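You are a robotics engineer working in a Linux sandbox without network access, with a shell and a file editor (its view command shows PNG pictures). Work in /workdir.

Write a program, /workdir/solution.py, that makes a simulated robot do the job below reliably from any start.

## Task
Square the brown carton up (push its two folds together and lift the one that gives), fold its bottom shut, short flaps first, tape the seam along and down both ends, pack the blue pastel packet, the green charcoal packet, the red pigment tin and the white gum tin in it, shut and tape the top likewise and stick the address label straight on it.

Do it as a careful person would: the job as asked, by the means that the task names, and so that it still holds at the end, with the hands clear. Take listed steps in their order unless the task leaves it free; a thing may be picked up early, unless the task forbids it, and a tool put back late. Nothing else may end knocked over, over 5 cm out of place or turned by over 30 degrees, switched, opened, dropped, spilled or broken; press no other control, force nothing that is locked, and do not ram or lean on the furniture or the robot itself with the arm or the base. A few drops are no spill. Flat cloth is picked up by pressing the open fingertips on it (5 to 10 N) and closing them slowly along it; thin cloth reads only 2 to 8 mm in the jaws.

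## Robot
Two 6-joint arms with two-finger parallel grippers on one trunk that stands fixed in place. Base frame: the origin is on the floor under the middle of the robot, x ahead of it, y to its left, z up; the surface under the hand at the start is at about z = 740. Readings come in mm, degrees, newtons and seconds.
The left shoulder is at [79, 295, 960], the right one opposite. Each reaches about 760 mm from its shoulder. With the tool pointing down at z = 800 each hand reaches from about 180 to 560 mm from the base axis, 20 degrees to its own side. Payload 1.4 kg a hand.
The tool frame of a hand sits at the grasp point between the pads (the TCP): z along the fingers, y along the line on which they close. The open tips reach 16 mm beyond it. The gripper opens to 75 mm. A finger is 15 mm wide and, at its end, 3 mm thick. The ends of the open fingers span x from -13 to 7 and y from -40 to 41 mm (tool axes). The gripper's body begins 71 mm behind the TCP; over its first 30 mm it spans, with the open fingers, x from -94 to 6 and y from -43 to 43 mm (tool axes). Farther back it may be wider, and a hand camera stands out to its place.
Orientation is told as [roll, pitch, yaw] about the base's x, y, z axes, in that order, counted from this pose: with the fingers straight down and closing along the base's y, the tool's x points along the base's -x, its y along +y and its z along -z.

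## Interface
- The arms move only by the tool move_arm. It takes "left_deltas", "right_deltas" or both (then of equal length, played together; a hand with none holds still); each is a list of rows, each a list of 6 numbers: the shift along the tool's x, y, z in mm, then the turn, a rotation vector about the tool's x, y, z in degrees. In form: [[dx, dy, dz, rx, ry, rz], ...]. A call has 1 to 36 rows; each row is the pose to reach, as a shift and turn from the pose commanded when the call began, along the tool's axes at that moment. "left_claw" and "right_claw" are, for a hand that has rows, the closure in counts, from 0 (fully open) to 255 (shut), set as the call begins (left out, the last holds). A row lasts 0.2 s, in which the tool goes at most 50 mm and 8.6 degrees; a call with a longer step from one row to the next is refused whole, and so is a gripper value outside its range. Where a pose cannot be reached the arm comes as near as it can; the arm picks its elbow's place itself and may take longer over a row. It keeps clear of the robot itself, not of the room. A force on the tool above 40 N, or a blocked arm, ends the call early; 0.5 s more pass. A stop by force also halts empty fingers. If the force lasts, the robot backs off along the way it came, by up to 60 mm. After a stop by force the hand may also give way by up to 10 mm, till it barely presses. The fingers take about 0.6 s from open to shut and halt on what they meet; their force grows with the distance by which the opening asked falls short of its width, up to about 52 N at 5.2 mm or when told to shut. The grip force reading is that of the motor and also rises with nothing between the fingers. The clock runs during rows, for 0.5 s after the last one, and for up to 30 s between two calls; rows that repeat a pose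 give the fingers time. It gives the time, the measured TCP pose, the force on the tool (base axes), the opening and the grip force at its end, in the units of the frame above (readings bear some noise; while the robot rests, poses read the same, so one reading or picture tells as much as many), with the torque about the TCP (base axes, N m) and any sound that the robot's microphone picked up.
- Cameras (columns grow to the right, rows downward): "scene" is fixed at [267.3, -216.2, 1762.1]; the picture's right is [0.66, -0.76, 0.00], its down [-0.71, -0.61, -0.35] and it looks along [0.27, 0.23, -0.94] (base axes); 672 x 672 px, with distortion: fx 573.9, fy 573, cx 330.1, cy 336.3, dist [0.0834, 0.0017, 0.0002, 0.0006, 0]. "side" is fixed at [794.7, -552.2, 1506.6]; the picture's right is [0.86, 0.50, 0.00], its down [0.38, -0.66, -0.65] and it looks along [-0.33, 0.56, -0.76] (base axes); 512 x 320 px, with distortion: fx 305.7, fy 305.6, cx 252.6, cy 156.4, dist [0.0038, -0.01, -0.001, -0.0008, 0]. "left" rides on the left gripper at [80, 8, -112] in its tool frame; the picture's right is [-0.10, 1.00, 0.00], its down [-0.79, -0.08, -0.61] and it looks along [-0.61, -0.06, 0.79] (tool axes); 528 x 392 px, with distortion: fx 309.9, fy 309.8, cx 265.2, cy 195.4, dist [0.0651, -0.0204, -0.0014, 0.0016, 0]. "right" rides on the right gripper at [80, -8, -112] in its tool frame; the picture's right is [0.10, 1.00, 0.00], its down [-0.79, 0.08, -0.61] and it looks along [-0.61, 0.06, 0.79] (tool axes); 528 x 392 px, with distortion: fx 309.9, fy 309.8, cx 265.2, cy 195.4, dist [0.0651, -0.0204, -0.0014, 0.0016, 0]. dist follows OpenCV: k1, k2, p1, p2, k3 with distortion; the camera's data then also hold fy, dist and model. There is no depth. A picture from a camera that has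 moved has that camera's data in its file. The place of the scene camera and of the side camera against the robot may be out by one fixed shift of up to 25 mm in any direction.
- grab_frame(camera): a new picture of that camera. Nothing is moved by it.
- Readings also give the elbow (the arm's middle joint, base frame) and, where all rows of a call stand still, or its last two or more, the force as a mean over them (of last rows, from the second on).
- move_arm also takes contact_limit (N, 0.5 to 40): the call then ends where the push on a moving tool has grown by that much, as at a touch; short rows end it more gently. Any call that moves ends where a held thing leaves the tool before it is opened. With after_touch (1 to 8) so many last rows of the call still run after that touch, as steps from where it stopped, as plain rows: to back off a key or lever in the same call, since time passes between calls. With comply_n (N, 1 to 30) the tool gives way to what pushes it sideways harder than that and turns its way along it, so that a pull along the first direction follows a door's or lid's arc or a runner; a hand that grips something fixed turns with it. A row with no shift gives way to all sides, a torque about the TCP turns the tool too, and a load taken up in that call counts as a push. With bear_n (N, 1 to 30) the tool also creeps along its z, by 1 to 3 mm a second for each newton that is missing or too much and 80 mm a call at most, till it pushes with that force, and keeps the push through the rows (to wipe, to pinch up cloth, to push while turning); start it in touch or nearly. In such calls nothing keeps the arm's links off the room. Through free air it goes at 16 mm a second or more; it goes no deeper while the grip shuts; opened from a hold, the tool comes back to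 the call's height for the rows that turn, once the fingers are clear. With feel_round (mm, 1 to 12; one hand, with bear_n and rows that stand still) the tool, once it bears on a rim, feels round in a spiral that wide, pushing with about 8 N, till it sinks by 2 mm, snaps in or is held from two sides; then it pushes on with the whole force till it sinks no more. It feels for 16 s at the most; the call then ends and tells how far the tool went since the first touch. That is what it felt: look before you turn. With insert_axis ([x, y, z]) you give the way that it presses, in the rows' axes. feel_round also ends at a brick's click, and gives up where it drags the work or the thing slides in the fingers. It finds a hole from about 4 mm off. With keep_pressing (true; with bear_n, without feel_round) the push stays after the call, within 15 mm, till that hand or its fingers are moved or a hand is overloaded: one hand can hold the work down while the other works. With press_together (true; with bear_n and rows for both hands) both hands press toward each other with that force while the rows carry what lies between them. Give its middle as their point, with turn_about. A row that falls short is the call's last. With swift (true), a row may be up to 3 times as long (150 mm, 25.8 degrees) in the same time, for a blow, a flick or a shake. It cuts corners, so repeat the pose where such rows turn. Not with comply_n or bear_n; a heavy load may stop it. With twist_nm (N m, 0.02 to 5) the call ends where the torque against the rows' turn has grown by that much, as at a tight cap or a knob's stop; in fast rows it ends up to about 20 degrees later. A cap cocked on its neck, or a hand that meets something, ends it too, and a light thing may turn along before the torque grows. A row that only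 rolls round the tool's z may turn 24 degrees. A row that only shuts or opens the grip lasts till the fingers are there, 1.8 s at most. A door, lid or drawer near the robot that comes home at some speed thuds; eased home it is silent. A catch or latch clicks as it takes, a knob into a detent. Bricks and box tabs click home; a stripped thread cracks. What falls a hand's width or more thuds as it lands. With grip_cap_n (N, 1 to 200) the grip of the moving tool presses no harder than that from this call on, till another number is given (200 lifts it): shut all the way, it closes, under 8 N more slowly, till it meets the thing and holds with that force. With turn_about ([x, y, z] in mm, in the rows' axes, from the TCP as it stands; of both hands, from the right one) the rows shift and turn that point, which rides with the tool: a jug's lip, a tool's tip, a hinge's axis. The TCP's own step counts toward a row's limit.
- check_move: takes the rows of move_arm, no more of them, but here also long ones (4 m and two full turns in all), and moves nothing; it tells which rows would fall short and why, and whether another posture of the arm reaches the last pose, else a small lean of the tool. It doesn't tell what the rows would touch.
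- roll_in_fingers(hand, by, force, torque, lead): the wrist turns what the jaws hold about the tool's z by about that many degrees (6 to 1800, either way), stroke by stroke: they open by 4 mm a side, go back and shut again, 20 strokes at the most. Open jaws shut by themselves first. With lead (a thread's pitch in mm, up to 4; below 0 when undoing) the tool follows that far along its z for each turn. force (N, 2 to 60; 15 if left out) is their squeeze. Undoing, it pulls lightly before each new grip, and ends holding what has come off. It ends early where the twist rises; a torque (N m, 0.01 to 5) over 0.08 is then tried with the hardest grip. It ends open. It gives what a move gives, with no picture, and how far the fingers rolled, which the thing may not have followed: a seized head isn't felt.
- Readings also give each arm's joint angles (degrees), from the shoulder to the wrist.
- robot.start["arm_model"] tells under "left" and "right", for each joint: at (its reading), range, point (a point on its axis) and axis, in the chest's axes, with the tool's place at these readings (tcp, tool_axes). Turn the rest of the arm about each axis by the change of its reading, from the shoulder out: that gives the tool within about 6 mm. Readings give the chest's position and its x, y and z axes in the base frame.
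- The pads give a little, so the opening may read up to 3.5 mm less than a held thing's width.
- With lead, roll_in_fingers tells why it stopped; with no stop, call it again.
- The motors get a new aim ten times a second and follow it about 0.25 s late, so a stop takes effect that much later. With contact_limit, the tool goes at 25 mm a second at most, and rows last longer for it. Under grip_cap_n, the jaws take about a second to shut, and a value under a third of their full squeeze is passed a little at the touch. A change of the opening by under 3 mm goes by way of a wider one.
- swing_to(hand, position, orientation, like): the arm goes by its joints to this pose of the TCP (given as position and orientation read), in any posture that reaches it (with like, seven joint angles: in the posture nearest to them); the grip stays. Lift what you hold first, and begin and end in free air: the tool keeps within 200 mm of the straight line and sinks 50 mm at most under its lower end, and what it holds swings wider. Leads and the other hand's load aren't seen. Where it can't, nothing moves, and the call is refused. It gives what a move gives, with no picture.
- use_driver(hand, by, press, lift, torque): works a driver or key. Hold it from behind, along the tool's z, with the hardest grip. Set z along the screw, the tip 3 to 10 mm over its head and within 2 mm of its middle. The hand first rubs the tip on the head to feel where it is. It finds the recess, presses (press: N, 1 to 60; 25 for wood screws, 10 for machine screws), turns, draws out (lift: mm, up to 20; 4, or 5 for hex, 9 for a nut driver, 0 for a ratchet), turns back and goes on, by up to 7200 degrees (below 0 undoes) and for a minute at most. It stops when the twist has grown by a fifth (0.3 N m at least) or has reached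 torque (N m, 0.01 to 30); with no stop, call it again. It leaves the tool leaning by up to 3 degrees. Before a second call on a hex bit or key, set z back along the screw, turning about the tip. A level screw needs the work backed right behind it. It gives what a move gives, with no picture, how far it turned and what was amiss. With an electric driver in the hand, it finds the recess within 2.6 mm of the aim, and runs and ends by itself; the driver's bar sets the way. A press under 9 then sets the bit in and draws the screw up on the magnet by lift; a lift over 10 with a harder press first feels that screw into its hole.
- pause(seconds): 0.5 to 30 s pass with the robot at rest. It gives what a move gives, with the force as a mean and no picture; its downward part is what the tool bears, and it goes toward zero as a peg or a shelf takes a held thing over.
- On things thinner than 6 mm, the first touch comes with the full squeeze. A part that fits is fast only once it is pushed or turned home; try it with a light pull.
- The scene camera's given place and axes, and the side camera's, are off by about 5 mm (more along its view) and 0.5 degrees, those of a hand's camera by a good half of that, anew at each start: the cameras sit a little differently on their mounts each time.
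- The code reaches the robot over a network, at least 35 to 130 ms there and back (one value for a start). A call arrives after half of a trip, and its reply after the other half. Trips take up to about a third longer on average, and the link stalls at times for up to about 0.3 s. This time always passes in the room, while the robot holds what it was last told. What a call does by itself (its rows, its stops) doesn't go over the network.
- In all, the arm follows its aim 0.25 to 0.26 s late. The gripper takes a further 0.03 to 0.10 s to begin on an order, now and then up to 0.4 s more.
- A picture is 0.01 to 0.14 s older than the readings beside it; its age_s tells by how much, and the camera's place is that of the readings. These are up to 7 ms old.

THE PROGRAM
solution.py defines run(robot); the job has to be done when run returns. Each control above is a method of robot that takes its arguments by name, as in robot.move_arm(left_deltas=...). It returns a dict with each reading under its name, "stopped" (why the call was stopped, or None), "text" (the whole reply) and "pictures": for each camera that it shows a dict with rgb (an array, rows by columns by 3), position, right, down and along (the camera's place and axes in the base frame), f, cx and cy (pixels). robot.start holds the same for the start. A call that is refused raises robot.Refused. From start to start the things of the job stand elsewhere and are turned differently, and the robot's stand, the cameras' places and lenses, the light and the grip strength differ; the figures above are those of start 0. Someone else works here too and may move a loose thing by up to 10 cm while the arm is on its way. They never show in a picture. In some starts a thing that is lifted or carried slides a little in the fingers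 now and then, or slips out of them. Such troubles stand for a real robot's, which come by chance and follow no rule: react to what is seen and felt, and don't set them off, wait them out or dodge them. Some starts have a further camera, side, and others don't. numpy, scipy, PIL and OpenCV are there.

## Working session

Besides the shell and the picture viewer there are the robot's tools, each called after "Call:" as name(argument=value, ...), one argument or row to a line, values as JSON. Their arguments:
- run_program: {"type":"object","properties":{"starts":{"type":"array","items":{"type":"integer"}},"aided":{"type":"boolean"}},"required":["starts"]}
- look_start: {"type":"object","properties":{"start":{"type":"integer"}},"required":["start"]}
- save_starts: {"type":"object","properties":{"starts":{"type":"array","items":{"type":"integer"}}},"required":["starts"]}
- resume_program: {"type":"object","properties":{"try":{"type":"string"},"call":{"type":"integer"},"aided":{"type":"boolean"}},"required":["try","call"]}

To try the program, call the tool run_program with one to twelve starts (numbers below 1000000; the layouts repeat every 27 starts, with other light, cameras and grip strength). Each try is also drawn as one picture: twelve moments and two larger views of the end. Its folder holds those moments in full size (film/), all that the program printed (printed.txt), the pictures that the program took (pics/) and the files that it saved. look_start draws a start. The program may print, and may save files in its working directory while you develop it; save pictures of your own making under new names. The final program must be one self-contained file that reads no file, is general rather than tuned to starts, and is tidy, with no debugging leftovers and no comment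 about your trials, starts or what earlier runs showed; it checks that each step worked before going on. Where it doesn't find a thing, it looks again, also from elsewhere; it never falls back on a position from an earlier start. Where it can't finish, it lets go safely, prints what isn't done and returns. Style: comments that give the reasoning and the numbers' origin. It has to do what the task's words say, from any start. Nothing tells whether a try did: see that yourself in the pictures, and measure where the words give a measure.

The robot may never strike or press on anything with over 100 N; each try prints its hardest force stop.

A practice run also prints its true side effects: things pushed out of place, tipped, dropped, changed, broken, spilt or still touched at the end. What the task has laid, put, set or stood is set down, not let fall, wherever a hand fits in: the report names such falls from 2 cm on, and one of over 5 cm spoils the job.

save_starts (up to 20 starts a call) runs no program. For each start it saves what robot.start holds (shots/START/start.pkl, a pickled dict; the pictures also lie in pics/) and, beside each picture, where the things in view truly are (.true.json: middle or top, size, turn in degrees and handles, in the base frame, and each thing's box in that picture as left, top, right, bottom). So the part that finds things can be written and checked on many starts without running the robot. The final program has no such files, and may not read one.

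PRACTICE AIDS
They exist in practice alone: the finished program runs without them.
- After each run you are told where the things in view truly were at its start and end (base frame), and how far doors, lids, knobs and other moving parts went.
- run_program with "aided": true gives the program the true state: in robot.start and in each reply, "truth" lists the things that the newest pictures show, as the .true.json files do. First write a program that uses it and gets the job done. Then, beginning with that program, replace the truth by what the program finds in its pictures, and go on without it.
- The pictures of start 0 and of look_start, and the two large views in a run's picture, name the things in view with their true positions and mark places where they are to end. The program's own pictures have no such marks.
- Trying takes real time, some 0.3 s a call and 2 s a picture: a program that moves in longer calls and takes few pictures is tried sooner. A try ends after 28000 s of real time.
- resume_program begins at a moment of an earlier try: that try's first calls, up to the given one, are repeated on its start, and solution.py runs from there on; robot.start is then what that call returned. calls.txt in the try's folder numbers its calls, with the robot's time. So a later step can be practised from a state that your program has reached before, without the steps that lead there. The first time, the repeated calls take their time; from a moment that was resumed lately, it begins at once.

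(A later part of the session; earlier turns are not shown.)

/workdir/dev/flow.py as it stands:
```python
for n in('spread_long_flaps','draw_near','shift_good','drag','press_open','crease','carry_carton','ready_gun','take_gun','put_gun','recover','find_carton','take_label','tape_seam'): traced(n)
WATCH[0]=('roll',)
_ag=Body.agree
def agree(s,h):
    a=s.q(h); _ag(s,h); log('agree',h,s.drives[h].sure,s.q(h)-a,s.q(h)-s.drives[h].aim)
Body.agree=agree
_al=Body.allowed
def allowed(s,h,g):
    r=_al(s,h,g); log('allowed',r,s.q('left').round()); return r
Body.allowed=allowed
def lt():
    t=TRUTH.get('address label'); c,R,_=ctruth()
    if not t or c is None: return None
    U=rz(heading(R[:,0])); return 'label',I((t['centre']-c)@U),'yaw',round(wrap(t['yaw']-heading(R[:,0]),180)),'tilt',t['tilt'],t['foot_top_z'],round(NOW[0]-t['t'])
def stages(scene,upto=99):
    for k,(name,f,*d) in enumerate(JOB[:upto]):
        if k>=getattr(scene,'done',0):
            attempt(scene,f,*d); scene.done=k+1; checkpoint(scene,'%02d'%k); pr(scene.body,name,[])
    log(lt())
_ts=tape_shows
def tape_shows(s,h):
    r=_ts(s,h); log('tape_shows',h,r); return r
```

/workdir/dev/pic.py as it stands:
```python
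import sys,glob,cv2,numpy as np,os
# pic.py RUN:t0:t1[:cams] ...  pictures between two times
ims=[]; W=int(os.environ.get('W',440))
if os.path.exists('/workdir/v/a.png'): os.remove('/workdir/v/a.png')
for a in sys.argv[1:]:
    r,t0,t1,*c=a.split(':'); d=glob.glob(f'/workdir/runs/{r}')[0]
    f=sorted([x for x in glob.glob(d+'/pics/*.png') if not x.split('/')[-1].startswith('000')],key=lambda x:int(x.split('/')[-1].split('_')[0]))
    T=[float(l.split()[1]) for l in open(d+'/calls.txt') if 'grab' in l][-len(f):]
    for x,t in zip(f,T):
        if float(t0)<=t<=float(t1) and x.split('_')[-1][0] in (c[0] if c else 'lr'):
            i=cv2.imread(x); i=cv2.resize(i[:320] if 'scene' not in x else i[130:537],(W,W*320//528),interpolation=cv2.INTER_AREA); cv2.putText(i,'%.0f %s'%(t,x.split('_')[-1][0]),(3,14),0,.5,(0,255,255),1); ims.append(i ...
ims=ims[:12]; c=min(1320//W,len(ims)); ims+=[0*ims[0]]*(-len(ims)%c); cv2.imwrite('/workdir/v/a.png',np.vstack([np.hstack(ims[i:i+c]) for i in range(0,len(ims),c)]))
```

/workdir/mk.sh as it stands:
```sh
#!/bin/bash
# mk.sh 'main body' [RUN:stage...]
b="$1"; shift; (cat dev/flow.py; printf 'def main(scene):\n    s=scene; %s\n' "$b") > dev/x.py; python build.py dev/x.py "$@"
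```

```bash
cd /workdir; grep -aE '!|STOP' runs/082*/log.txt | cut -c10-330; t=$(grep -a '> crease' runs/082_start61/log.txt | head -1 | cut -d' ' -f1); echo $t; awk -v t=$t '$1>t-32&&$1<t+45' runs/082_start61/moves.txt | cut -c1-170; grep -aB12 -m1 '> crease' runs/082_start61/log.txt | cut -c1-150
```

```text
start56/log.txt:148.9 ! shift_good the red tin was no longer in its place
start56/log.txt:1036.1 STOP stopped in row 14 (right hand): the held thing left the tool; the commanded pose is now the measured one [] [array([ 18.,  24.,   0.,  76.,  81.,  65., -56.]), array([-22.,  44.,   0.,  58.,  37.,  63.,  55.])]
start56/log.txt:1036.1 ! tape_seam a move through free air was stopped
start56/log.txt:1060.1 ! ready_gun no posture was found to move the gun
start56/log.txt:1060.1 ! tape_seam no posture was found to move the gun
start56/log.txt:1067.0 ! ready_gun no posture was found to move the gun
start56/log.txt:1067.0 ! tape_seam no posture was found to move the gun
start56/log.txt:1073.3 ! ready_gun no posture was found to move the gun
start56/log.txt:1073.3 ! tape_seam no posture was found to move the gun
start56/log.txt:1079.8 ! ready_gun no posture was found to move the gun
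start56/log.txt:1079.8 ! tape_seam no posture was found to move the gun
start60/log.txt:211.5 ! press_open the carton was no longer in its place
start60/log.txt:796.2 STOP stopped in row 9 (left hand): the held thing left the tool; the commanded pose is now the measured one [] [array([-16.,  31.,   0.,  86.,  59.,  91.,  14.]), array([-50., -12.,   0.,  94.,  54.,  90.,   1.])]
start61/log.txt:311.5 ! crease the flaps do not give
start61/log.txt:418.0 ! find_carton the carton was not found
start61/log.txt:418.0 ! recover the carton was not found
start61/log.txt:553.8 ! find_carton the carton was not found
start61/log.txt:553.8 ! recover the carton was not found
start61/log.txt:693.4 ! find_carton the carton was not found
start61/log.txt:693.4 ! recover the carton was not found
start61/log.txt:836.8 ! find_carton the carton was not found
start61/log.txt:836.8 ! recover the carton was not found
start63/log.txt:142.7 ! shift_good the white tin was no longer in its place
start63/log.txt:247.5 STOP stopped in row 9 (left hand): the force on the tool passed its limit at 40 N (the readings are from after the stop); the commanded pose is now the measured one [] [array([28., 55.,  0., 84., 20., 62., 39.]), array([  6.,  18.,   0.,  98.,  44., 104.,  -1.])]
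start63/log.txt:247.5 ! press_open a move was stopped: stopped in row 9 (left hand): the force on the tool passed its limit at 40 N (the readings are from after the stop); the commanded pose is now the measured one
start64/log.txt:86.5 ! shift_good the white tin was no longer in its place
start65/log.txt:271.3 ! crease the flaps do not give
start66/log.txt:275.8 STOP None [('right hand out of reach, approached as far as the arm can', "row 1 (row 1: the arm can't take that pose from this posture; short by 0.0 mm and 5.0 degrees)")] [array([-50., -12.,   0.,  95.,  56.,  91.,  -0.]), array([ 35.,  34.,   0.,  55.,  73.,  98., -54.])]
start67/log.txt:1084.8 STOP None [('right hand out of reach, approached as far as the arm can', "row 1 (row 1: the arm can't take that pose from this posture; short by 0.0 mm and 3.0 degrees)")] [array([-50., -12.,   0.,  94.,  56.,  90.,   0.]), array([-52.,  64.,   0.,  57.,  59.,  80.,  83.])]
start86/log.txt:1260.5 STOP None [('right hand out of reach, approached as far as the arm can', "row 11 (row 11: the arm would meet the robot's body; short by 9.0 mm and 2.0 degrees)")] [array([48., 36.,  0., 83., 11., 94., 94.]), array([-24., -24.,   0., 138.,  51.,  49.,  -8.])]
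start86/log.txt:1262.2 STOP None [('right hand out of reach, approached as far as the arm can', "row 1 (row 1: the arm would meet the robot's body; short by 3.0 mm and 2.0 degrees)")] [array([48., 36.,  0., 83., 11., 94., 94.]), array([-24., -24.,   0., 138.,  50.,  49.,  -8.])]
289.7
259.4 travel<look L 406,53,1133 e -1,1,2 F 1,-2,2 ft -6,-2,-2 o 0 g 13 lag 4 q3 72;
262.2 travel<look R 287,-99,1125 e -1,0,-1 F -2,0,2 ft 0,3,2 o 45 g 0 lag 8 q3 99;
265.9 grip<travel R 287,-100,1127 e -1,-1,2 F 0,0,1 ft 0,3,2 o 0 g 42 lag 5 q3 99;
276.6 travel<spread_long_flaps L 338,-143,1035 e 3,-4,0 F 2,-3,-3 ft -3,5,-2 o 0 g 12 lag 7 q3 54; R 449,-142,1033 e 0,0,-2 F -1,-1,2 ft 0,0,2 o 0 g 41 lag 9 q3 55;
277.6 settle<spread_long_flaps L 337,-142,1039 e 1,-3,4 F 1,-1,-1 ft 4,-6,3 o 0 g 13 lag 15 q3 55; R 447,-142,1035 e -2,0,0 F 0,-1,2 ft -7,-1,-4 o 0 g 42 lag 3 q3 55;
278.6 settle<spread_long_flaps L 337,-138,1035 e 2,1,0 F 1,0,0 ft 4,-4,3 o 0 g 13 lag 14 q3 56; R 449,-143,1034 e 0,-1,-1 F 1,-1,0 ft 5,1,3 o 0 g 42 lag 10 q3 55;
279.5 settle<spread_long_flaps L 332,-135,1031 e -3,4,-4 F -1,2,3 ft -1,2,-1 o 0 g 12 lag 8 q3 57;
285.3 spread_long_flaps<fold_short_flaps L 331,-134,1031 e -5,5,-4 F -1,3,5 ft -4,5,-2 o 0 g 12 lag 8 q3 58; R 450,-144,1034 e 1,-2,-1 F -1,0,-1 ft -6,-1,-4 o 0 g 42 lag 
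287.4 travel<look L 255,-14,1117 e 0,1,3 F 0,2,1 ft 1,-2,2 o 0 g 12 lag 5 q3 113;
289.7 travel<look R 247,-140,1078 e 0,0,1 F -1,0,-2 ft 3,0,2 o 0 g 42 lag 8 q3 87;
299.1 travel<crease L 383,16,985 e -4,5,-2 F 0,-1,-1 ft -4,3,-2 o 0 g 12 lag 5 q3 77; R 392,-286,987 e -2,3,0 F 1,1,0 ft -5,2,-2 o 0 g 42 lag 10 q3 86;
300.0 settle<crease L 392,7,990 e 5,-4,2 F 1,-1,-3 ft -5,4,-2 o 0 g 12 lag 8 q3 75; R 392,-289,987 e -1,-1,0 F 0,-1,0 ft -5,2,-2 o 0 g 41 lag 12 q3 86;
301.0 settle<crease L 385,10,988 e -2,0,0 F 0,1,1 ft 4,-3,2 o 0 g 12 lag 11 q3 76;
301.9 settle<crease L 391,10,989 e 4,-1,2 F 1,0,-1 ft 4,-3,2 o 0 g 12 lag 9 q3 76;
303.1 crease<fold_flaps L 391,-7,988 e 4,-1,0 F 0,-1,0 ft -5,4,-3 o 0 g 12 lag 7 q3 74; R 393,-276,988 e 0,-3,0 F 1,1,-4 ft 5,-1,1 o 0 g 42 lag 3 q3 87;
304.6 crease<fold_flaps L 384,-24,980 e -2,14,-5 F -2,-3,1 ft -4,7,-3 o 0 g 12 lag 19 q3 69; R 394,-252,983 e -1,-12,-1 F 1,5,-6 ft 4,-7,4 o 0 g 42 lag 16 q3 89;
305.9 crease<fold_flaps L 379,-35,957 e -6,27,-13 F -1,-6,-3 ft -5,10,-1 o 0 g 12 lag 31 q3 63; R 394,-227,964 e -1,-11,-6 F -1,6,-2 ft -4,-4,-1 o 0 g 42 lag 24 q3 88;
307.3 crease<fold_flaps L 381,-43,932 e -4,34,-14 F 0,-6,-1 ft -5,10,1 o 0 g 12 lag 35 q3 63; R 395,-219,942 e 0,-17,-5 F 0,5,-7 ft -5,-4,3 o 0 g 41 lag 19 q3 88;
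308.6 crease<fold_flaps L 382,-44,924 e -3,35,4 F 2,-8,-17 ft 3,5,16 o 0 g 12 lag 44 q3 64; R 393,-216,914 e -2,-16,-6 F 1,2,-6 ft 1,-1,5 o 0 g 41 lag 16 q3 94;
310.0 crease<fold_flaps L 384,-51,903 e -1,18,7 F 0,0,-8 ft -2,3,8 o 0 g 12 lag 40 q3 64; R 390,-224,891 e -4,-14,-5 F 0,0,-9 ft 1,-1,4 o 0 g 42 lag 17 q3 98;
311.5 crease<fold_flaps L 375,-15,865 e -10,38,-12 F 0,0,-2 ft -2,1,1 o 0 g 12 lag 12 q3 66; R 390,-250,873 e -4,-23,-4 F 0,0,-6 ft 0,0,2 o 0 g 42 lag 10 q3 99;
312.4 draw_back<recover L 375,-11,862 e -1,4,-3 F 0,1,-2 ft 1,0,1 o 0 g 13 lag 13 q3 66; R 389,-253,873 e -1,-3,-1 F -1,-1,-4 ft 0,0,1 o 0 g 42 lag 11 q3 99;
313.8 grip<draw_back L 372,-8,860 e -3,7,-5 F 0,1,0 ft -2,2,0 o 15 g 0 lag 10 q3 67;
315.1 grip<draw_back R 389,-254,872 e -2,-4,-1 F -1,0,-4 ft 0,0,1 o 15 g 0 lag 10 q3 99;
317.3 draw_back<recover L 363,3,956 e -5,8,1 F 0,1,1 ft 3,-4,2 o 15 g 0 lag 9 q3 72; R 381,-256,944 e 1,-2,1 F -1,-1,0 ft 4,0,2 o 15 g 0 lag 9 q3 103;
322.1 travel<step_aside L 291,544,1068 e 2,5,3 F 0,0,0 ft 2,2,2 o 15 g 0 lag 3 q3 94; R 264,-563,1085 e -1,-1,-1 F -1,0,3 ft 2,0,-3 o 15 g 0 lag 16 q3 95;
326.1 travel<look L 407,-26,1130 e -3,-1,-1 F -1,1,2 ft -7,2,-3 o 15 g 0 lag 3 q3 46;
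328.7 travel<look L 208,-125,1145 e -4,-2,8 F 1,-2,-2 ft 1,-5,5 o 15 g 0 lag 7 q3 56;
234.5 fit 2 share 0.00 [424.2 -74.8 740. ] -83.1 moved [0. 0. 0.] [2. 0. 0. 0. 0. 0. 0. 0. 0.]
234.5 fit 2 share 0.00 [424.2 -74.8 740. ] -83.1 moved [0. 0. 0.] [27.  0.  0.  0.  0.  0.  0.  0.  0.]
234.5 fit 2 share 0.53 [ 435.8 -137.2  740. ] -83.3 moved [ 11.6 -62.4   0. ] [77.4  0.   0.   0.   0.   0.   0.   0.   0. ]
234.5 fit 2 share 0.70 [ 440.6 -174.   740. ] -83.4 moved [  5.8 -11.9   0. ] [89.3  0.   0.   0.   0.   0.   0.   0.   0. ]
234.5 == checkpoint 02
234.5 square the carton up | c 445,-171,828 hd -83 up 0,0,100 lw=89.3 rw=89.3
262.2 fit 2 share 0.58 [ 392.3 -140.6  876.5] -89.6 moved [2.3 1.3 0. ] [88.7  0.   0.   0.   0.  -0.4  0.2  1.8 -0. ]
262.2 fit 2 share 0.00 [ 440.6 -174.3  740. ] -83.4 moved [0. 0. 0.] [89.3  0.   0.   0.   0.   0.   0.   0.   0. ]
262.2 == checkpoint 03
262.2 stand the carton up | c 397,-134,876 hd -90 up 0,-100,0 bbf=2.3 ftf=1.9 lw=88.6 rw=88.6
262.2 > spread_long_flaps
289.7 fit 2 share 0.55 [ 390.1 -139.5  876.5] -88.2 moved [-2.1  1.1  0. ] [87.1  0.   0.   0.   0.  -7.6  1.1 -7.  -1.2]
289.7 > crease
```

View /workdir/runs/082_start61/film.png

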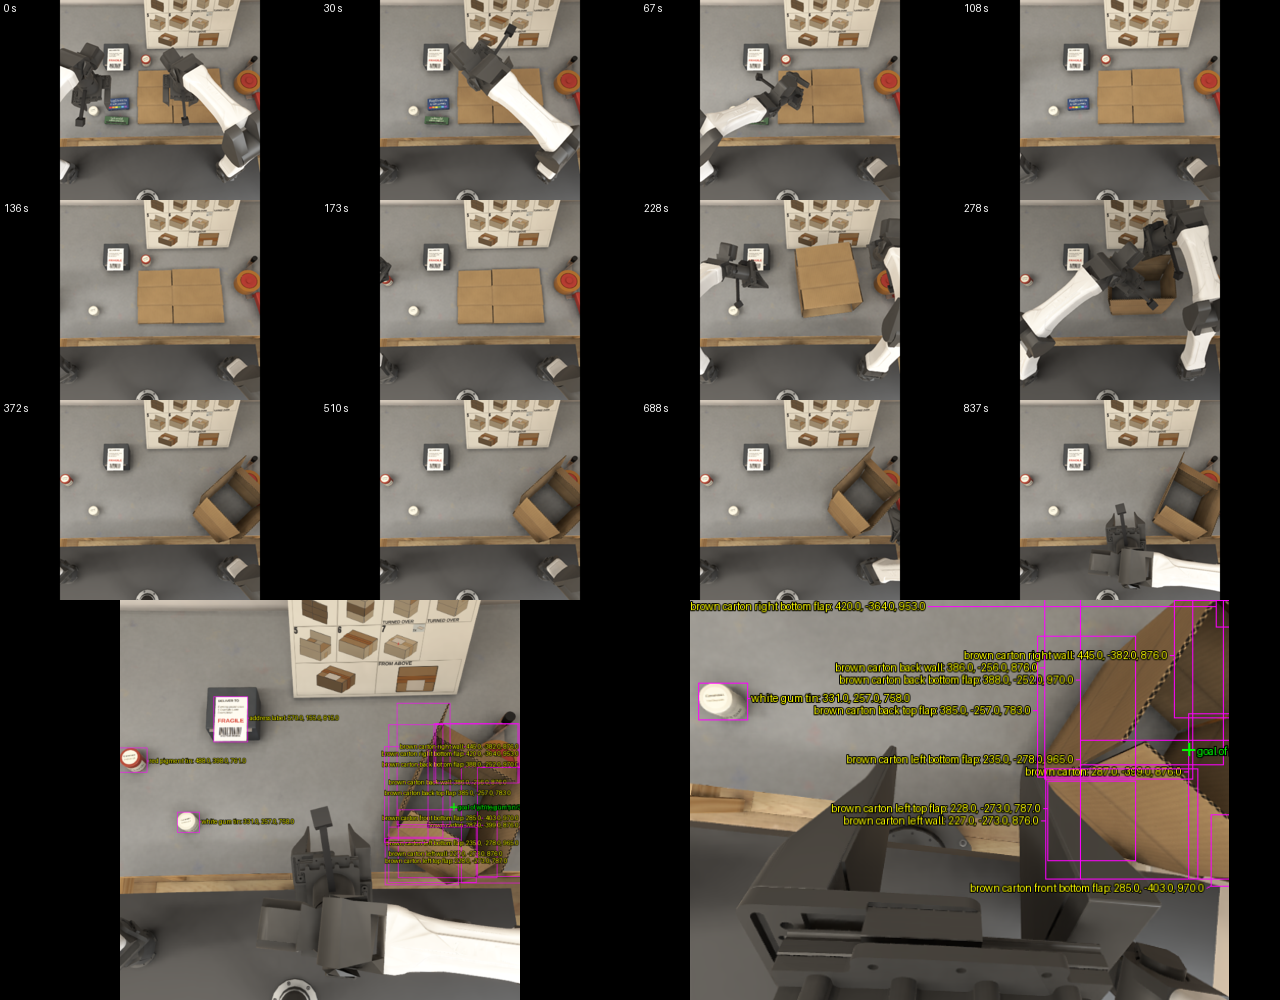

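```bash
cd /workdir; t=$(grep -a '> crease' runs/082_start65/log.txt | head -1 | cut -d' ' -f1); awk -v t=$t '$1>t+8&&$1<t+28' runs/082_start65/moves.txt | cut -c1-170; grep -aB3 -A12 -m1 '> crease' runs/082_start65/log.txt | cut -c1-150; ./mk.sh "WATCH[0]=('crease',); stages(s,5)" 082_start61:03; cat src/50_motion.py
```

```text
262.1 settle<crease L 396,35,986 e 0,0,-2 F 0,-1,0 ft -4,2,-2 o 0 g 13 lag 11 q3 72;
263.1 settle<crease L 394,34,989 e -2,0,1 F -1,-1,-1 ft -6,4,-3 o 0 g 13 lag 6 q3 71;
264.3 crease<fold_flaps L 399,21,989 e 4,1,1 F 1,-2,-5 ft -4,3,-2 o 0 g 14 lag 9 q3 69; R 408,-249,985 e -3,-2,-3 F 1,0,-1 ft 3,-2,1 o 0 g 40 lag 5 q3 86;
265.6 crease<fold_flaps L 400,-4,985 e 6,9,0 F 0,-5,-5 ft -5,8,-2 o 0 g 13 lag 24 q3 64; R 410,-227,980 e -2,-13,-4 F 1,4,-2 ft 4,-6,3 o 0 g 40 lag 18 q3 87;
267.0 crease<fold_flaps L 396,-30,969 e 2,7,-1 F -1,-3,-5 ft -3,7,-1 o 0 g 14 lag 19 q3 59; R 417,-201,968 e 5,-10,-2 F -1,6,-3 ft -3,-5,0 o 0 g 40 lag 27 q3 84;
268.5 crease<fold_flaps L 397,-46,950 e 4,5,4 F 1,-3,-4 ft -6,8,3 o 0 g 13 lag 25 q3 56; R 417,-187,950 e 5,-11,3 F 0,5,-14 ft 0,-4,10 o 0 g 40 lag 29 q3 87;
269.9 crease<fold_flaps L 402,-48,940 e 8,5,20 F 1,-4,-18 ft 3,1,18 o 0 g 13 lag 62 q3 59; R 420,-184,943 e 7,-10,23 F 2,4,-19 ft 0,-4,21 o 0 g 40 lag 50 q3 91;
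271.3 crease<fold_flaps L 420,-43,935 e 26,0,39 F -1,0,-22 ft 0,0,16 o 0 g 13 lag 93 q3 56; R 436,-184,934 e 24,0,38 F 4,-1,-29 ft 0,1,24 o 0 g 40 lag 84 q3 93;
272.7 draw_back<recover L 428,-43,948 e 8,1,13 F 0,0,2 ft 0,0,0 o 0 g 13 lag 16 q3 56; R 441,-189,944 e 5,-5,9 F 0,0,1 ft -1,-1,1 o 0 g 40 lag 8 q3 92;
274.1 grip<draw_back L 428,-44,950 e 8,0,15 F 0,0,2 ft 2,0,2 o 15 g 0 lag 14 q3 56;
275.5 grip<draw_back R 444,-190,947 e 8,-6,13 F 0,0,0 ft 0,-1,1 o 15 g 0 lag 4 q3 92;
277.7 draw_back<recover L 412,-25,1062 e 5,3,4 F 0,0,0 ft 4,-4,4 o 15 g 0 lag 7 q3 61; R 422,-201,1025 e 2,-6,1 F 0,0,1 ft 4,0,2 o 15 g 0 lag 2 q3 96;
230.5 stand the carton up | c 394,-114,876 hd -91 up 0,-100,0 bbf=1.1 ftf=1.7 ltf=0.9 lw=85.9 rw=85.9
230.5 > spread_long_flaps
253.1 fit 2 share 0.56 [ 403.  -113.7  876.5] -86.1 moved [4.8 0.4 0. ] [84.9  0.   0.   0.   0.  -9.4 -1.6 -9.   1. ]
253.1 > crease
271.3 ! crease the flaps do not give
271.3 > recover
277.7 > find_carton
288.6 fit 2 share 0.47 [ 428.1 -108.6  876.5] -79.6 moved [25.   5.1  0. ] [ 82.9   0.    0.    0.    0.  -11.7  35.9 -16.7   4.7]
288.6 fit 2 share 0.00 [ 578.  -216.   876.5] -102.1 moved [0. 0. 0.] [84.9  0.   0.   0.   0.  -9.4 -1.6 -9.   1. ]
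288.6 fit 2 share 0.47 [ 427.3 -108.9  876.5] -80.3 moved [24.3  4.8  0. ] [ 83.3   0.    0.    0.    0.  -11.5  97.5 -13.6  50.3]
288.6 fit 2 share 0.00 [638.  -92.  876.5] -62.1 moved [0. 0. 0.] [ 84.9   0.    0.    0.    0.   -9.4 100.4  -9.  100.4]
288.6 fit 2 share 0.50 [ 426.7 -106.7  876.5] -80.2 moved [23.7  7.   0. ] [ 83.7   0.    0.    0.    0.  -11.4  39.6  -9.5  56.7]
288.6 fit 2 share 0.00 [638.  -96.  876.5] -54.1 moved [0. 0. 0.] [ 84.9   0.    0.    0.    0.   -9.4  53.4  -9.  100.4]
288.6 fit 2 share 0.44 [ 426.9 -105.9  876.5] -80.0 moved [23.9  7.8  0. ] [ 83.9   0.    0.    0.    0.  -11.5 -10.   -8.2  58. ]
288.6 fit 2 share 0.00 [ 622.  -296.   876.5] -78.1 moved [0. 0. 0.] [ 84.9   0.    0.    0.    0.   -9.4   6.4  -9.  100.4]
288.6 fit 2 share 0.50 [ 428.7 -108.3  876.5] -80.4 moved [25.6  5.4  0. ] [ 83.3   0.    0.    0.    0.  -12.5  97.5 -12.5  35.2]
resume 082_start61 call 140 t 262.2


# ---------------------------------------------------------------- moving

class GiveUp(Exception):
    """A step could not be done."""


def fixed(shape):
    return Part(shape, (ORIGIN, np.eye(3)), None)


class Room:
    """What the arms must keep clear of, as boxes."""

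    # The robot's own bench, which carries the arms, and the space over it that the robot guards:
    # with room to spare, and as closely as check_move shows it.
    BENCH = fixed(block(-200, 170, -390, 390, 0, 919))
    WIDE_GUARD = [fixed(block(-200, 110, -120, 120, 0, 1050))]
    CLOSE_GUARD = [fixed(block(-200, 10, -150, 150, 0, 1150)), fixed(block(5, 115, 245, 355, 0, 1030))]

    def __init__(self, parts, guard=WIDE_GUARD):
        parts = [self.BENCH, *guard, *parts]
        self.axes = np.hstack([part.pose[1] for part in parts]).astype(np.float32)
        self.middles = np.hstack([part.pose[0] @ part.pose[1] + part.shape.middle for part in parts]).astype(np.float32)
        self.halves = np.hstack([part.shape.half for part in parts]).astype(np.float32)

    def gaps(self, centres, radii):
        """Distance of each ball from the nearest box or the table."""
        over = np.abs(centres.astype(np.float32) @ self.axes - self.middles) - self.halves
        x, y, z = (np.maximum(over[..., k::3], 0) for k in range(3))
        return np.minimum(np.sqrt((x * x + y * y + z * z).min(-1)), centres[..., 2] - TABLE) - radii


def ball_gap(a, b):
    """Least distance between two sets of balls."""
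    squares = (a[0] ** 2).sum(-1)[..., :, None] + (b[0] ** 2).sum(-1)[..., None, :] - 2 * a[0] @ transposed(b[0])
    return (np.sqrt(np.maximum(squares, 0)) - a[1][:, None] - b[1]).min((-1, -2))


def other(hand):
    return HANDS[hand == "left"]


# About how many mm the hand's farthest point goes for a degree of each joint.
SWEEP = vec(8, 8, 7, 4.5, 3.5, 2)
# The joints' stiffness in N m per degree, their friction in degrees (a fixed part and a part per N m),
# and how far they sink for each N m of gravity; all from comparing commands with readings.
STIFFNESS = np.radians(vec(80, 80, 80, 10, 10, 10))
FRICTION, FRICTION_RISE = vec(0.33, 0.16, 0.56, 0.8, 0.85, 0.85), vec(0.13, 0.18, 0.13, 1, 1, 1)
SINKING = vec(0, 0.035, 0.05, 0.1, 0.65, 0.3)
# A row may go 50 mm and 8.6 degrees.
ROW_SHIFT, ROW_TURN, MOST_ROWS = 46, 8.1, 36

Goal = namedtuple("Goal", "place axes force", defaults=(None, ORIGIN))


def between(a, b, n):
    return a + np.outer(np.arange(1, n + 1) / n, b - a)


def find_way(start, end, gap, margin):
    """Postures from start to end, joined by straight lines on which gap(postures) stays over the margin.

    Near an end that is itself closer than that, no more is asked than to draw away.
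    """
    ends = np.array([start, end])
    at_ends = gap(ends) - 1.5

    def distance(a, b):
        return norm((a - b) * SWEEP)

    def free_part(a, b):
        way = between(a, b, int(distance(a, b) / 18) + 1)
        need = np.minimum(margin, (at_ends + 0.12 * distance(way[:, None], ends)).min(1))
        return way[:np.r_[gap(way) < need, True].argmax()], len(way)

    def free(a, b):
        way, n = free_part(a, b)
        return len(way) == n

    if free(start, end):
        return [end]
    rng = np.random.default_rng(0)
    trees = [[start], [end]]
    parents = [[-1], [-1]]

    def grow(k, target):
        i = int(np.argmin(distance(np.array(trees[k]), target)))
        way, n = free_part(trees[k][i], target)
        for q in way[::-4][::-1]:
            trees[k].append(q)
            parents[k].append(i)
            i = len(trees[k]) - 1
        return i, len(way) == n

    def branch(k, i):
        return [] if i < 0 else branch(k, parents[k][i]) + [trees[k][i]]

    for count in range(600):
        k = count % 2
        target = trees[k][rng.integers(len(trees[k]))] + rng.normal(0, 18, 6) - vec(0, 8, 0, 0, 0, 0)
        i = grow(k, target.clip(RANGE[:, 0] + 2, RANGE[:, 1] - 2))[0]
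        j, met = grow(1 - k, trees[k][i])
        if met:
            way = (branch(k, i) + branch(1 - k, j)[-2::-1])[::1 - 2 * k]
            break
    else:
        return None
    for sweep in range(3):
        if sweep:
            way = [start, *np.vstack([between(a, b, 5) for a, b in zip(way, way[1:])])]
        short, i = [way[0]], 0
        while i < len(way) - 1:
            i = next((j for j in range(len(way) - 1, i + 1, -1) if free(way[i], way[j])), i + 1)
            short.append(way[i])
        way = short
    return way[1:]


class Drive:
    """What one arm has been told, and the allowance for its soft, sticking joints."""

    def __init__(self, arm, q):
        self.arm = arm
        self.aim = q                    # the joint readings that are wanted
        self.sent = q                   # the joint angles that are commanded
        self.force = ORIGIN             # the wanted push on the work
        self.sense = np.zeros(6)        # the way in which each joint moved last
        self.trim = np.zeros(6)
        self.sure = True                # whether the robot is known to count from the same command
        # Learnt for each joint: the error of FRICTION as a share of it, and a fixed offset.
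        self.learnt = np.zeros((6, 2))
        self.doubt = np.tile(np.diag([0.2, 0.3]) ** 2, (6, 1, 1))

    def allowances(self, q, force):
        """The lead that holds posture and force, and the further lead that overcomes friction."""
        c = nominal_chain(self.arm.hand, q)
        bare, loaded = gravity_torques(c, NO_LOAD), gravity_torques(c, self.arm.load)
        push = torques(c, c.place + c.axes @ self.arm.point, force)
        lead = (push + bare - loaded) / STIFFNESS - SINKING * bare + self.learnt[:, 1] + self.trim
        return lead, (FRICTION + FRICTION_RISE * np.abs(loaded - push)) * (1 + self.learnt[:, 0])

    def commands(self, qs, forces):
        lead, friction = self.allowances(qs, forces)
        senses = []
        for step in np.diff(np.vstack([self.aim, qs]), axis=0):
            self.sense = np.where(np.abs(step) > 0.02, np.sign(step), self.sense)
            senses.append(self.sense)
        self.aim, self.force = qs[-1], forces[-1]
        return (qs + lead + friction * senses).clip(RANGE[:, 0] + 0.3, RANGE[:, 1] - 0.3)

    def learn(self, q, moved):
        """One Kalman step for each joint that has come to rest after a clear move through free air."""
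        row = np.c_[self.sense * self.allowances(q, ORIGIN)[1], np.ones(6)] * moved[:, None]
        self.doubt = self.doubt + np.diag([0.02, 0.04]) ** 2
        gain = apply(self.doubt, row)
        gain /= ((gain * row).sum(1) + 0.25 ** 2)[:, None]
        self.learnt += gain * (self.aim - q).clip(-3, 3)[:, None]
        self.doubt = self.doubt - gain[:, :, None] * (row[:, None, :] @ self.doubt)

    def felt(self, q):
        """The push on the work, from how far the joints lag behind their commands."""
        c = nominal_chain(self.arm.hand, q)
        lead, friction = self.allowances(q, ORIGIN)
        J = np.cross(c.hinges, c.place + c.axes @ self.arm.point - c.points) / 1000 / STIFFNESS[:, None]
        return np.linalg.lstsq(J / friction[:, None], (self.sent - q - lead) / friction, rcond=None)[0]


class Body:
    """The two arms, moved by goals for their true tool poses."""

    def __init__(self, robot):
        self.robot, self.reply = robot, robot.start
        self.arms = {hand: Arm(hand) for hand in HANDS}
        self.drives = {hand: Drive(self.arms[hand], self.q(hand)) for hand in HANDS}
        self.heard = []

    def q(self, hand):
        return np.array(self.reply[hand + "_joint angles"], float)[JOINTS]

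    def pose(self, hand):
        return self.arms[hand].pose(self.q(hand))

    def aim(self, hand):
        return Goal(*self.arms[hand].pose(self.drives[hand].aim), self.drives[hand].force)

    def felt(self, hand):
        return self.drives[hand].felt(self.q(hand))

    def opening(self, hand):
        return self.reply[hand + "_opening"]

    def note(self, reply):
        self.reply = reply
        self.heard += re.findall("rip|snap", str(reply.get("heard", "")))

    def wait(self, seconds):
        self.note(self.robot.pause(seconds=seconds))

    def send(self, commands, openings=None, **options):
        """Play rows of commanded joint angles.  False if the robot ended the move early."""
        ways = {hand: np.vstack([self.drives[hand].sent, qs]) for hand, qs in commands.items()}
        splits = 1
        for hand, way in ways.items():
            c = nominal_chain(hand, way)
            steps = pose_step((c.place[:-1], c.axes[:-1]), (c.place[1:], c.axes[1:]))
            splits = np.maximum(splits, np.ceil(np.maximum(norm(steps[:, :3]) / ROW_SHIFT, norm(steps[:, 3:]) / ROW_TURN)))
        ways = {hand: np.vstack([between(a, b, int(n)) for a, b, n in zip(way, way[1:], splits)])
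                for hand, way in ways.items()}
        for hand, opening in (openings or {}).items():
            self.arms[hand].opening = max(opening, 0)
            options[hand + "_claw"] = int(round(255 * (1 - np.clip(opening, 0, 75) / 75)))
        for first in range(0, int(splits.sum()), MOST_ROWS):
            for hand, way in ways.items():
                rows, drive = way[first:first + MOST_ROWS], self.drives[hand]
                options[hand + "_deltas"] = pose_step(nominal_chain(hand, drive.sent), nominal_chain(hand, rows)).tolist()
                drive.sent = rows[-1]
            self.note(self.robot.move_arm(**options))
            if self.reply["stopped"] or any("out of reach" in key for key in self.reply):
                # From here on the robot counts from about where the hands are.
                for hand, drive in self.drives.items():
                    drive.sure = False
                    if hand in ways or self.reply["stopped"]:
                        drive.aim = drive.sent = self.q(hand)
                        drive.force, drive.trim = ORIGIN, np.zeros(6)
                return False
        return True

    def agree(self, hand):
        """Rows count from the last command, which a stop leaves in doubt.  A swing is given outright and ends that."""
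        drive = self.drives[hand]
        place, axes = nominal_chain(hand, drive.sent)[:2]
        angles = Rotation.from_matrix(axes @ DOWN).as_euler("xyz", degrees=True)
        with suppress(self.robot.Refused):
            self.note(self.robot.swing_to(hand=hand, position=place.tolist(), orientation=angles.tolist(),
                                          like=np.insert(drive.sent, 2, 0).tolist()))
            drive.sure = not self.reply["stopped"]

    def allowed(self, hand, goals):
        """Whether the robot would take a hand through the goals, with the other arm standing as it does."""
        drive = copy(self.drives[hand])
        places, axes, forces = map(np.array, zip(*goals))
        commands = drive.commands(self.arms[hand].joints(places, axes)[0], forces)
        rows = pose_step(nominal_chain(hand, drive.sent), nominal_chain(hand, commands))
        return "other arm" not in self.robot.check_move(**{hand + "_deltas": rows.tolist()})["text"]

    def play(self, ways, openings=None, **options):
        """Follow, for each hand, rows of (wanted joint readings, wanted push); the shorter way waits at its end."""
        n = max(len(qs) for qs, _ in ways.values())
        padded = {hand: [np.pad(rows, ((0, n - len(rows)), (0, 0)), "edge") for rows in way] for hand, way in ways.items()}
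        return self.send({hand: self.drives[hand].commands(*way) for hand, way in padded.items()}, openings, **options)

    def move(self, goals, openings=None, step=25, rows=1, rest=0, **options):
        """Straight lines through each hand's goals, all hands keeping in step.

        A line takes at least so many rows, none longer than step; rest adds rows that stand still.
        """
        goals = {hand: [way] if isinstance(way, Goal) else list(way) for hand, way in goals.items()}
        last = {hand: self.aim(hand) for hand in goals}
        lines = {hand: [] for hand in goals}
        for stage in zip(*goals.values()):
            stage = {hand: goal._replace(axes=last[hand].axes) if goal.axes is None else goal
                     for hand, goal in zip(goals, stage)}
            steps = {hand: pose_step(last[hand], goal) for hand, goal in stage.items()}
            n = int(np.ceil(max(rows, *(max(norm(s[:3]) / step, norm(s[3:]) / 7) for s in steps.values()))))
            for hand, goal in stage.items():
                lines[hand].append((*stepped(last[hand], between(np.zeros(6), steps[hand], n)),
                                    between(last[hand].force, goal.force, n)))
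            last = stage
        ways = {}
        for hand, line in lines.items():
            places, axes, forces = (np.concatenate(column + (column[-1][-1:],) * rest) for column in zip(*line))
            qs, margins = self.arms[hand].joints(places, axes)
            if margins.min() < -8:
                raise GiveUp(f"the {hand} hand cannot reach {places[margins.argmin()].round()}")
            ways[hand] = qs.clip(RANGE[:, 0], RANGE[:, 1]), forces
        if not self.play(ways, openings, **options) and self.reply["stopped"]:
            raise GiveUp("a move was stopped: " + self.reply["stopped"])

    def grip(self, hand, opening, rows=3, **options):
        return self.send({hand: [self.drives[hand].sent] * rows}, {hand: opening}, **options)

    def settle(self, *hands, within=1.5):
        """Take out what is left between aim and reading, in free air."""
        for _ in range(3):
            commands = {}
            for hand in hands:
                drive = self.drives[hand]
                miss = drive.aim - self.q(hand)
                if norm(self.aim(hand).place - self.pose(hand)[0]) > within or np.abs(miss).max() > 1:
                    far = np.abs(miss) * SWEEP > 0.8
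                    drive.trim = drive.trim + far * miss * np.where(np.sign(miss) == drive.sense, 0.9, 0.3)
                    drive.sense = np.where(far, np.sign(miss), drive.sense)
                    commands[hand] = drive.commands(np.tile(drive.aim, (2, 1)), np.tile(drive.force, (2, 1)))
            if not commands:
                return
            self.send(commands)

    def gap_function(self, hand, room, beside):
        """How near postures of one arm come to the room and to the other arm at the posture beside."""
        others = self.arms[other(hand)].balls(beside)

        def gap(qs):
            balls = self.arms[hand].balls(qs)
            # The robot keeps its arms 25 to 50 mm apart, so that distance counts for less.
            return np.minimum(room.gaps(*balls).min(-1), 0.4 * (ball_gap(balls, others) - 12))
        return gap

    def paced(self, hand, way):
        """Rows along a chain of postures, slower at its corners so that they are not cut."""
        rows = []
        for a, b in zip([self.drives[hand].aim, *way], way):
            fine = nominal_chain(hand, np.vstack([a, between(a, b, 8)]))
            steps = pose_step((fine.place[:-1], fine.axes[:-1]), (fine.place[1:], fine.axes[1:]))
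            n = int(8 * max(norm(steps[:, :3]).max() / 43, norm(steps[:, 3:]).max() / 7.6)) + 1
            rows.append(a + np.outer(np.r_[np.arange(0.5, n), n] / n, b - a))
        return np.vstack(rows)

    def travel(self, targets, room, openings=None, margin=20):
        """Take the hands through free air to postures or goals, together where that is safe."""
        targets = {hand: self.arms[hand].joints(*target[:2])[0] if isinstance(target, Goal) else target
                   for hand, target in targets.items()}
        targets = {hand: q.clip(RANGE[:, 0] + 0.5, RANGE[:, 1] - 0.5) for hand, q in targets.items()
                   if hand in (openings or {}) or np.abs(q - self.drives[hand].aim).max() > 0.1}
        for hand in targets:
            if not self.drives[hand].sure:
                self.agree(hand)
        if not targets:
            return
        for hand, opening in (openings or {}).items():
            if opening < self.arms[hand].opening - 30:
                self.grip(hand, opening, rows=1)
            self.arms[hand].opening = max(opening, self.arms[hand].opening)
        for order in (list(targets), list(targets)[::-1])[:len(targets)]:
            now, ways = {hand: self.drives[hand].aim for hand in HANDS}, {}
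            for hand in order:
                gap = self.gap_function(hand, room, now[other(hand)])
                way = gap(targets[hand]) > -4 and find_way(now[hand], targets[hand], gap, margin)
                if not way:
                    break
                ways[hand], now[hand] = self.paced(hand, way), targets[hand]
            else:
                break
        else:
            raise GiveUp("no free way for the " + " and ".join(targets) + " hand")
        if len(ways) == 2:
            # The second hand sets off as early as it can without meeting the first.
            first, second = order
            for delay in (*range(0, len(ways[first]), 3), len(ways[first])):
                late = np.vstack([np.tile(self.drives[second].aim, (delay, 1)), ways[second]])
                n = max(len(late), len(ways[first]))
                both = [self.arms[hand].balls(np.pad(qs, ((0, n - len(qs)), (0, 0)), "edge"))
                        for hand, qs in ((first, ways[first]), (second, late))]
                gaps = ball_gap(*both)
                if gaps.min() > min(65, gaps[0] - 3, gaps[-1] - 3):
                    break
            ways[second] = late
        for hand in ways:
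            self.drives[hand].trim = np.zeros(6)
        if self.play({hand: (qs, np.zeros((len(qs), 3))) for hand, qs in ways.items()}, openings):
            for hand, qs in ways.items():
                self.drives[hand].learn(self.q(hand), np.abs(qs[-1] - qs[max(0, len(qs) - 6)]) > 1.5)
        elif self.reply["stopped"]:
            # An arm that strains to lift a load the last bit of the way is taken to be blocked.
            if max(np.abs(self.q(hand) - q).max() for hand, q in targets.items()) > 5:
                raise GiveUp("a move through free air was stopped")
        elif margin > 25:
            raise GiveUp("the robot refuses the way")
        else:
            self.travel(targets, room, openings, margin + 20)

    def carry_low(self, hand, goal, room):
        """Take what the hand holds to above the goal, no higher than needed, so that a slip would do no harm."""
        here, gap = self.aim(hand), self.gap_function(hand, room, self.drives[other(hand)].aim)
        for rise in (16, 35, 60, 100):
            level = max(goal.place[2] + rise, here.place[2])
            start, end = (Goal(vec(*pose.place[:2], level), pose.axes) for pose in (here, goal))
            q, margin = self.arms[hand].joints(*poses_between(start, end, 30))
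            if margin.min() > 0 and gap(q).min() > min(8, gap(q[[0, -1]]).min() - 1):
                return self.move({hand: [start, end]}, step=25)
        self.move({hand: Goal(here.place + 40 * Z)})
        self.travel({hand: Goal(goal.place + 55 * Z, goal.axes)}, room)
```

Call:
resume_program(
  try="082_start61",
  call=140,
  aided=true,
)

```text
start 61: the program ran to its end; ended at 334 s after 41 calls; force stops 0; side effects: none; picture: runs/083_start61/film.png
truly, at the start (base frame, mm): brown carton middle [405.0, -65.0, 742.0], turned -90.0 degrees; blue pastel packet middle [365.0, 145.0, 752.0], turned -87.0 degrees; brown carton inside top [360.0, -65.0, 828.0], turned -90.0 degrees; green charcoal packet middle [285.0, 150.0, 751.0], turned -94.0 degrees; red pigment tin middle [587.0, 13.0, 761.0], turned -66.0 degrees; white gum tin middle [331.0, 257.0, 758.0], turned -75.0 degrees; address label middle [570.0, 155.0, 815.0], turned -90.0 degrees; brown carton front bottom flap middle [311.0, -65.0, 742.0], turned to 0.0 degrees (shut 90.0, open 0.0); brown carton left bottom flap middle [315.0, -30.0, 749.0], turned to 0.0 degrees (shut 90.0, open 0.0); brown carton back bottom flap middle [311.0, -235.0, 752.0], turned to 0.0 degrees (shut 90.0, open 0.0); brown carton left wall middle [405.0, -30.0, 749.0], turned to 2.0 degrees (shut 90.0, open 0.0); brown carton back wall middle [405.0, -235.0, 752.0], turned to 178.0 degrees (shut 90.0, open 0.0); brown carton front top flap middle [499.0, -65.0, 742.0], turned to 0.0 degrees (shut 90.0, open 0.0); brown carton left top flap middle [495.0, -30.0, 749.0], turned to 0.0 degrees (shut 90.0, open 0.0); brown carton back top flap middle [499.0, -235.0, 752.0], turned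 to 0.0 degrees (shut 90.0, open 0.0); label feeder middle [596.0, 155.0, 777.0], turned -90.0 degrees
truly, at the end (base frame, mm): brown carton middle [313.0, -134.0, 876.0], turned -89.0 degrees; blue pastel packet middle [309.0, 488.0, 752.0], turned 0.0 degrees; brown carton inside top [399.0, -133.0, 921.0], turned -89.0 degrees; green charcoal packet middle [452.0, 495.0, 751.0], turned 0.0 degrees; red pigment tin middle [488.0, 398.0, 761.0], turned -81.0 degrees; white gum tin middle [331.0, 257.0, 758.0], turned -75.0 degrees; address label middle [570.0, 155.0, 815.0], turned -90.0 degrees; brown carton front bottom flap middle [307.0, -134.0, 970.0], turned to -6.7 degrees (shut 90.0, open 0.0); brown carton right bottom flap middle [402.0, -215.0, 917.0], turned to 98.9 degrees (shut 90.0, open 0.0); brown carton right wall middle [402.0, -257.0, 876.0], turned to 87.9 degrees (shut 90.0, open 0.0); brown carton left bottom flap middle [396.0, -56.0, 914.0], turned to 102.5 degrees (shut 90.0, open 0.0); brown carton left wall middle [397.0, -14.0, 876.0], turned to 87.9 degrees (shut 90.0, open 0.0); brown carton right top flap middle [401.0, -257.0, 787.0], turned to -0.0 degrees (shut 90.0, open 0.0); brown carton front top flap middle [313.0, -134.0, 783.0], turned to 0.5 degrees (shut 90.0, open 0.0); brown carton back bottom flap middle [492.0, -137.0, 970.0], turned to -7.7 degrees (shut 90.0, open 0.0); brown carton back wall middle [486.0, -137.0, 876.0], turned to 92.1 degrees (shut 90.0, open 0.0)
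truly, parts that move: brown carton front bottom flap turns from 90 (shut) to 0 (open) degrees: 0 at the start, -6.8 to 0.2 on the way, -6.7 at the end; brown carton left bottom flap turns from 90 (shut) to 0 (open) degrees: 0 at the start, 0 to 168.9 on the way, 102.5 at the end; brown carton back bottom flap turns from 90 (shut) to 0 (open) degrees: 0 at the start, -30.4 to 11.6 on the way, -7.7 at the end; brown carton left wall turns from 90 (shut) to 0 (open) degrees: 2 at the start, 2 to 135 on the way, 87.9 at the end; brown carton back wall turns from 90 (shut) to 0 (open) degrees: 178 at the start, 45 to 178 on the way, 92.1 at the end; brown carton front top flap turns from 90 (shut) to 0 (open) degrees: 0 at the start, 0 to 4.2 on the way, 0.5 at the end; brown carton left top flap turns from 90 (shut) to 0 (open) degrees: 0 at the start, 0 to 0.8 on the way, 0.8 at the end; brown carton back top flap turns from 90 (shut) to 0 (open) degrees: 0 at the start, -1.3 to 0 on the way, -0.2 at the end
```

```bash
cd /workdir; cut -c1-200 runs/083_start61/log.txt | grep -av "fit "; grep -a "fit " runs/083_start61/log.txt | head -1;  grep -a "crease" runs/083_start61/moves.txt | cut -c1-170; W=440 python dev/pic.py 082_start61:280:292 083_start61:280:292
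```

```text
262.2 > spread_long_flaps
288.8 > crease
301.4  L 393,-8,988 e 5,-1,1 F 0,-1,-1 R 391,-277,986 e -1,-3,-1 F 1,1,-3 | c 397,-133,877 hd -89 up 0,-100,0 bbf=-7.7 fbf=-6.8 lw=87.1 rw=87.1
302.8  L 388,-26,980 e 1,13,-4 F -1,-4,-1 R 392,-252,983 e 0,-11,-2 F 1,5,-4 | c 398,-136,877 hd -89 up 0,-100,0 bbf=-7.7 fbf=-6.8 lbf=12 lw=86.9 rbf=14.5 rw=86.9
304.2  L 385,-39,961 e -2,24,-9 F -1,-6,-4 R 393,-223,966 e 0,-5,-4 F -1,5,-2 | c 398,-136,877 hd -89 up 0,-100,0 bbf=-7.7 fbf=-6.8 lbf=31.9 lw=86.9 rbf=44.5 rw=86.9
305.6  L 385,-58,941 e -1,19,-5 F 0,-4,-3 R 395,-209,944 e 1,-6,-2 F 0,3,-6 | c 398,-136,876 hd -89 up 0,-100,0 bbf=-7.7 fbf=-6.8 lbf=64.7 lw=87 rbf=70.7 rw=87
307.0  L 386,-61,918 e 0,19,-2 F 1,-4,-13 R 394,-209,916 e 1,-8,-4 F 0,1,-7 | c 399,-136,877 hd -89 up 0,-100,0 bbf=-7.8 fbf=-6.8 lbf=103.3 lw=87.9 rbf=102.7 rw=87.9
308.4  L 380,-58,891 e -6,12,-5 F 0,2,-5 R 390,-218,893 e -3,-7,-3 F 0,-1,-9 | c 399,-136,877 hd -89 up 0,-100,0 bbf=-7.7 fbf=-6.8 lbf=134.2 lw=87.9 rbf=130 rw=87.9
310.0  L 381,-40,873 e -6,14,-3 F 0,3,-6 R 390,-235,875 e -3,-8,-2 F 0,-3,-7 | c 399,-136,877 hd -89 up 0,-100,0 bbf=-7.7 fbf=-6.8 lbf=163.1 lw=87.9 rbf=155.1 rw=87.9
311.4  L 383,-36,868 e -4,7,-3 F -1,3,3 R 392,-240,871 e 0,-3,1 F 0,-3,-5 | c 399,-136,877 hd -89 up 0,-100,0 bbf=-7.7 fbf=-6.8 lbf=168.3 lw=87.9 rbf=162.4 rw=87.9
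312.8  L 383,-35,867 e -4,8,-4 F -1,2,3 R 393,-241,870 e 1,-3,0 F 0,-2,-4 | c 399,-136,877 hd -89 up 0,-100,0 bbf=-7.7 fbf=-6.7 lbf=168.9 lw=87.9 rbf=163.4 rw=87.9
322.1  L 384,-71,971 e -2,0,0 F -1,2,3 R 394,-211,969 e 1,-1,-1 F -1,-2,2 | c 399,-136,877 hd -89 up 0,-100,0 bbf=-7.7 fbf=-6.7 lbf=102.5 lw=87.9 rbf=98.9 rw=87.9
331.0 == checkpoint 04
331.0 fold the short bottom flaps | c 399,-135,876 hd -89 up 0,-100,0 bbf=-7.7 fbf=-6.7 lbf=102.5 lw=87.9 rbf=98.9 rw=87.9
331.0 ('label', '-288,173,-61', 'yaw', -1, 'tilt', 0, [814.0, 816.0], 0)
288.8 fit 2 share 0.55 [ 389.8 -140.3  876.5] -89.1 moved [-2.5  0.3  0. ] [87.3  0.   0.   0.   0.  -7.8  0.8 -7.8 -0.8]
297.4 travel<crease L 383,14,984 e -5,5,-4 F 0,0,1 ft -4,4,-3 o 0 g 12 lag 4 q3 76; R 390,-287,988 e -1,2,0 F 1,1,1 ft -4,1,-3 o 0 g 42 lag 9 q3 87;
298.3 settle<crease L 395,6,991 e 6,-3,4 F 1,-2,-4 ft -5,4,-3 o 0 g 12 lag 8 q3 74; R 390,-288,988 e 0,1,0 F 1,-1,2 ft -4,2,-2 o 0 g 42 lag 9 q3 87;
299.3 settle<crease L 386,8,989 e -2,-1,2 F -1,0,0 ft 5,-2,2 o 0 g 12 lag 12 q3 75;
300.2 settle<crease L 392,9,989 e 4,-1,2 F 1,0,-1 ft 3,-1,1 o 0 g 12 lag 10 q3 75;
301.4 crease<fold_flaps L 393,-8,988 e 5,-1,1 F 0,-1,-1 ft -4,4,-3 o 0 g 12 lag 7 q3 72; R 391,-277,986 e -1,-3,-1 F 1,1,-3 ft 4,-2,1 o 0 g 41 lag 4 q3 88;
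302.8 crease<fold_flaps L 388,-26,980 e 1,13,-4 F -1,-4,-1 ft -5,8,-4 o 0 g 12 lag 19 q3 67; R 392,-252,983 e 0,-11,-2 F 1,5,-4 ft 4,-5,3 o 0 g 42 lag 16 q3 90;
304.2 crease<fold_flaps L 385,-39,961 e -2,24,-9 F -1,-6,-4 ft -4,10,2 o 0 g 12 lag 29 q3 61; R 393,-223,966 e 0,-5,-4 F -1,5,-2 ft -2,-4,0 o 0 g 42 lag 19 q3 89;
305.6 crease<fold_flaps L 385,-58,941 e -1,19,-5 F 0,-4,-3 ft -6,9,4 o 0 g 12 lag 26 q3 60; R 395,-209,944 e 1,-6,-2 F 0,3,-6 ft -3,-2,3 o 0 g 41 lag 13 q3 89;
307.0 crease<fold_flaps L 386,-61,918 e 0,19,-2 F 1,-4,-13 ft 0,2,8 o 0 g 12 lag 36 q3 64; R 394,-209,916 e 1,-8,-4 F 0,1,-7 ft 1,-1,7 o 0 g 42 lag 18 q3 95;
308.4 crease<fold_flaps L 380,-58,891 e -6,12,-5 F 0,2,-5 ft -4,0,2 o 0 g 12 lag 33 q3 63; R 390,-218,893 e -3,-7,-3 F 0,-1,-9 ft 1,1,4 o 0 g 42 lag 23 q3 98;
310.0 crease<fold_flaps L 381,-40,873 e -6,14,-3 F 0,3,-6 ft -1,-2,2 o 0 g 13 lag 35 q3 64; R 390,-235,875 e -3,-8,-2 F 0,-3,-7 ft 0,2,3 o 0 g 41 lag 22 q3 100;
311.4 crease<fold_flaps L 383,-36,868 e -4,7,-3 F -1,3,3 ft -5,4,-1 o 0 g 13 lag 23 q3 59; R 392,-240,871 e 0,-3,1 F 0,-3,-5 ft 0,2,2 o 0 g 42 lag 20 q3 100;
312.8 crease<fold_flaps L 383,-35,867 e -4,8,-4 F -1,2,3 ft -4,2,0 o 0 g 12 lag 16 q3 59; R 393,-241,870 e 1,-3,0 F 0,-2,-4 ft -1,3,2 o 0 g 42 lag 16 q3 100;
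322.1 crease<fold_flaps L 384,-71,971 e -2,0,0 F -1,2,3 ft -5,4,-2 o 0 g 12 lag 7 q3 55; R 394,-211,969 e 1,-1,-1 F -1,-2,2 ft -5,1,-2 o 0 g 42 lag 6 q3 83;
```

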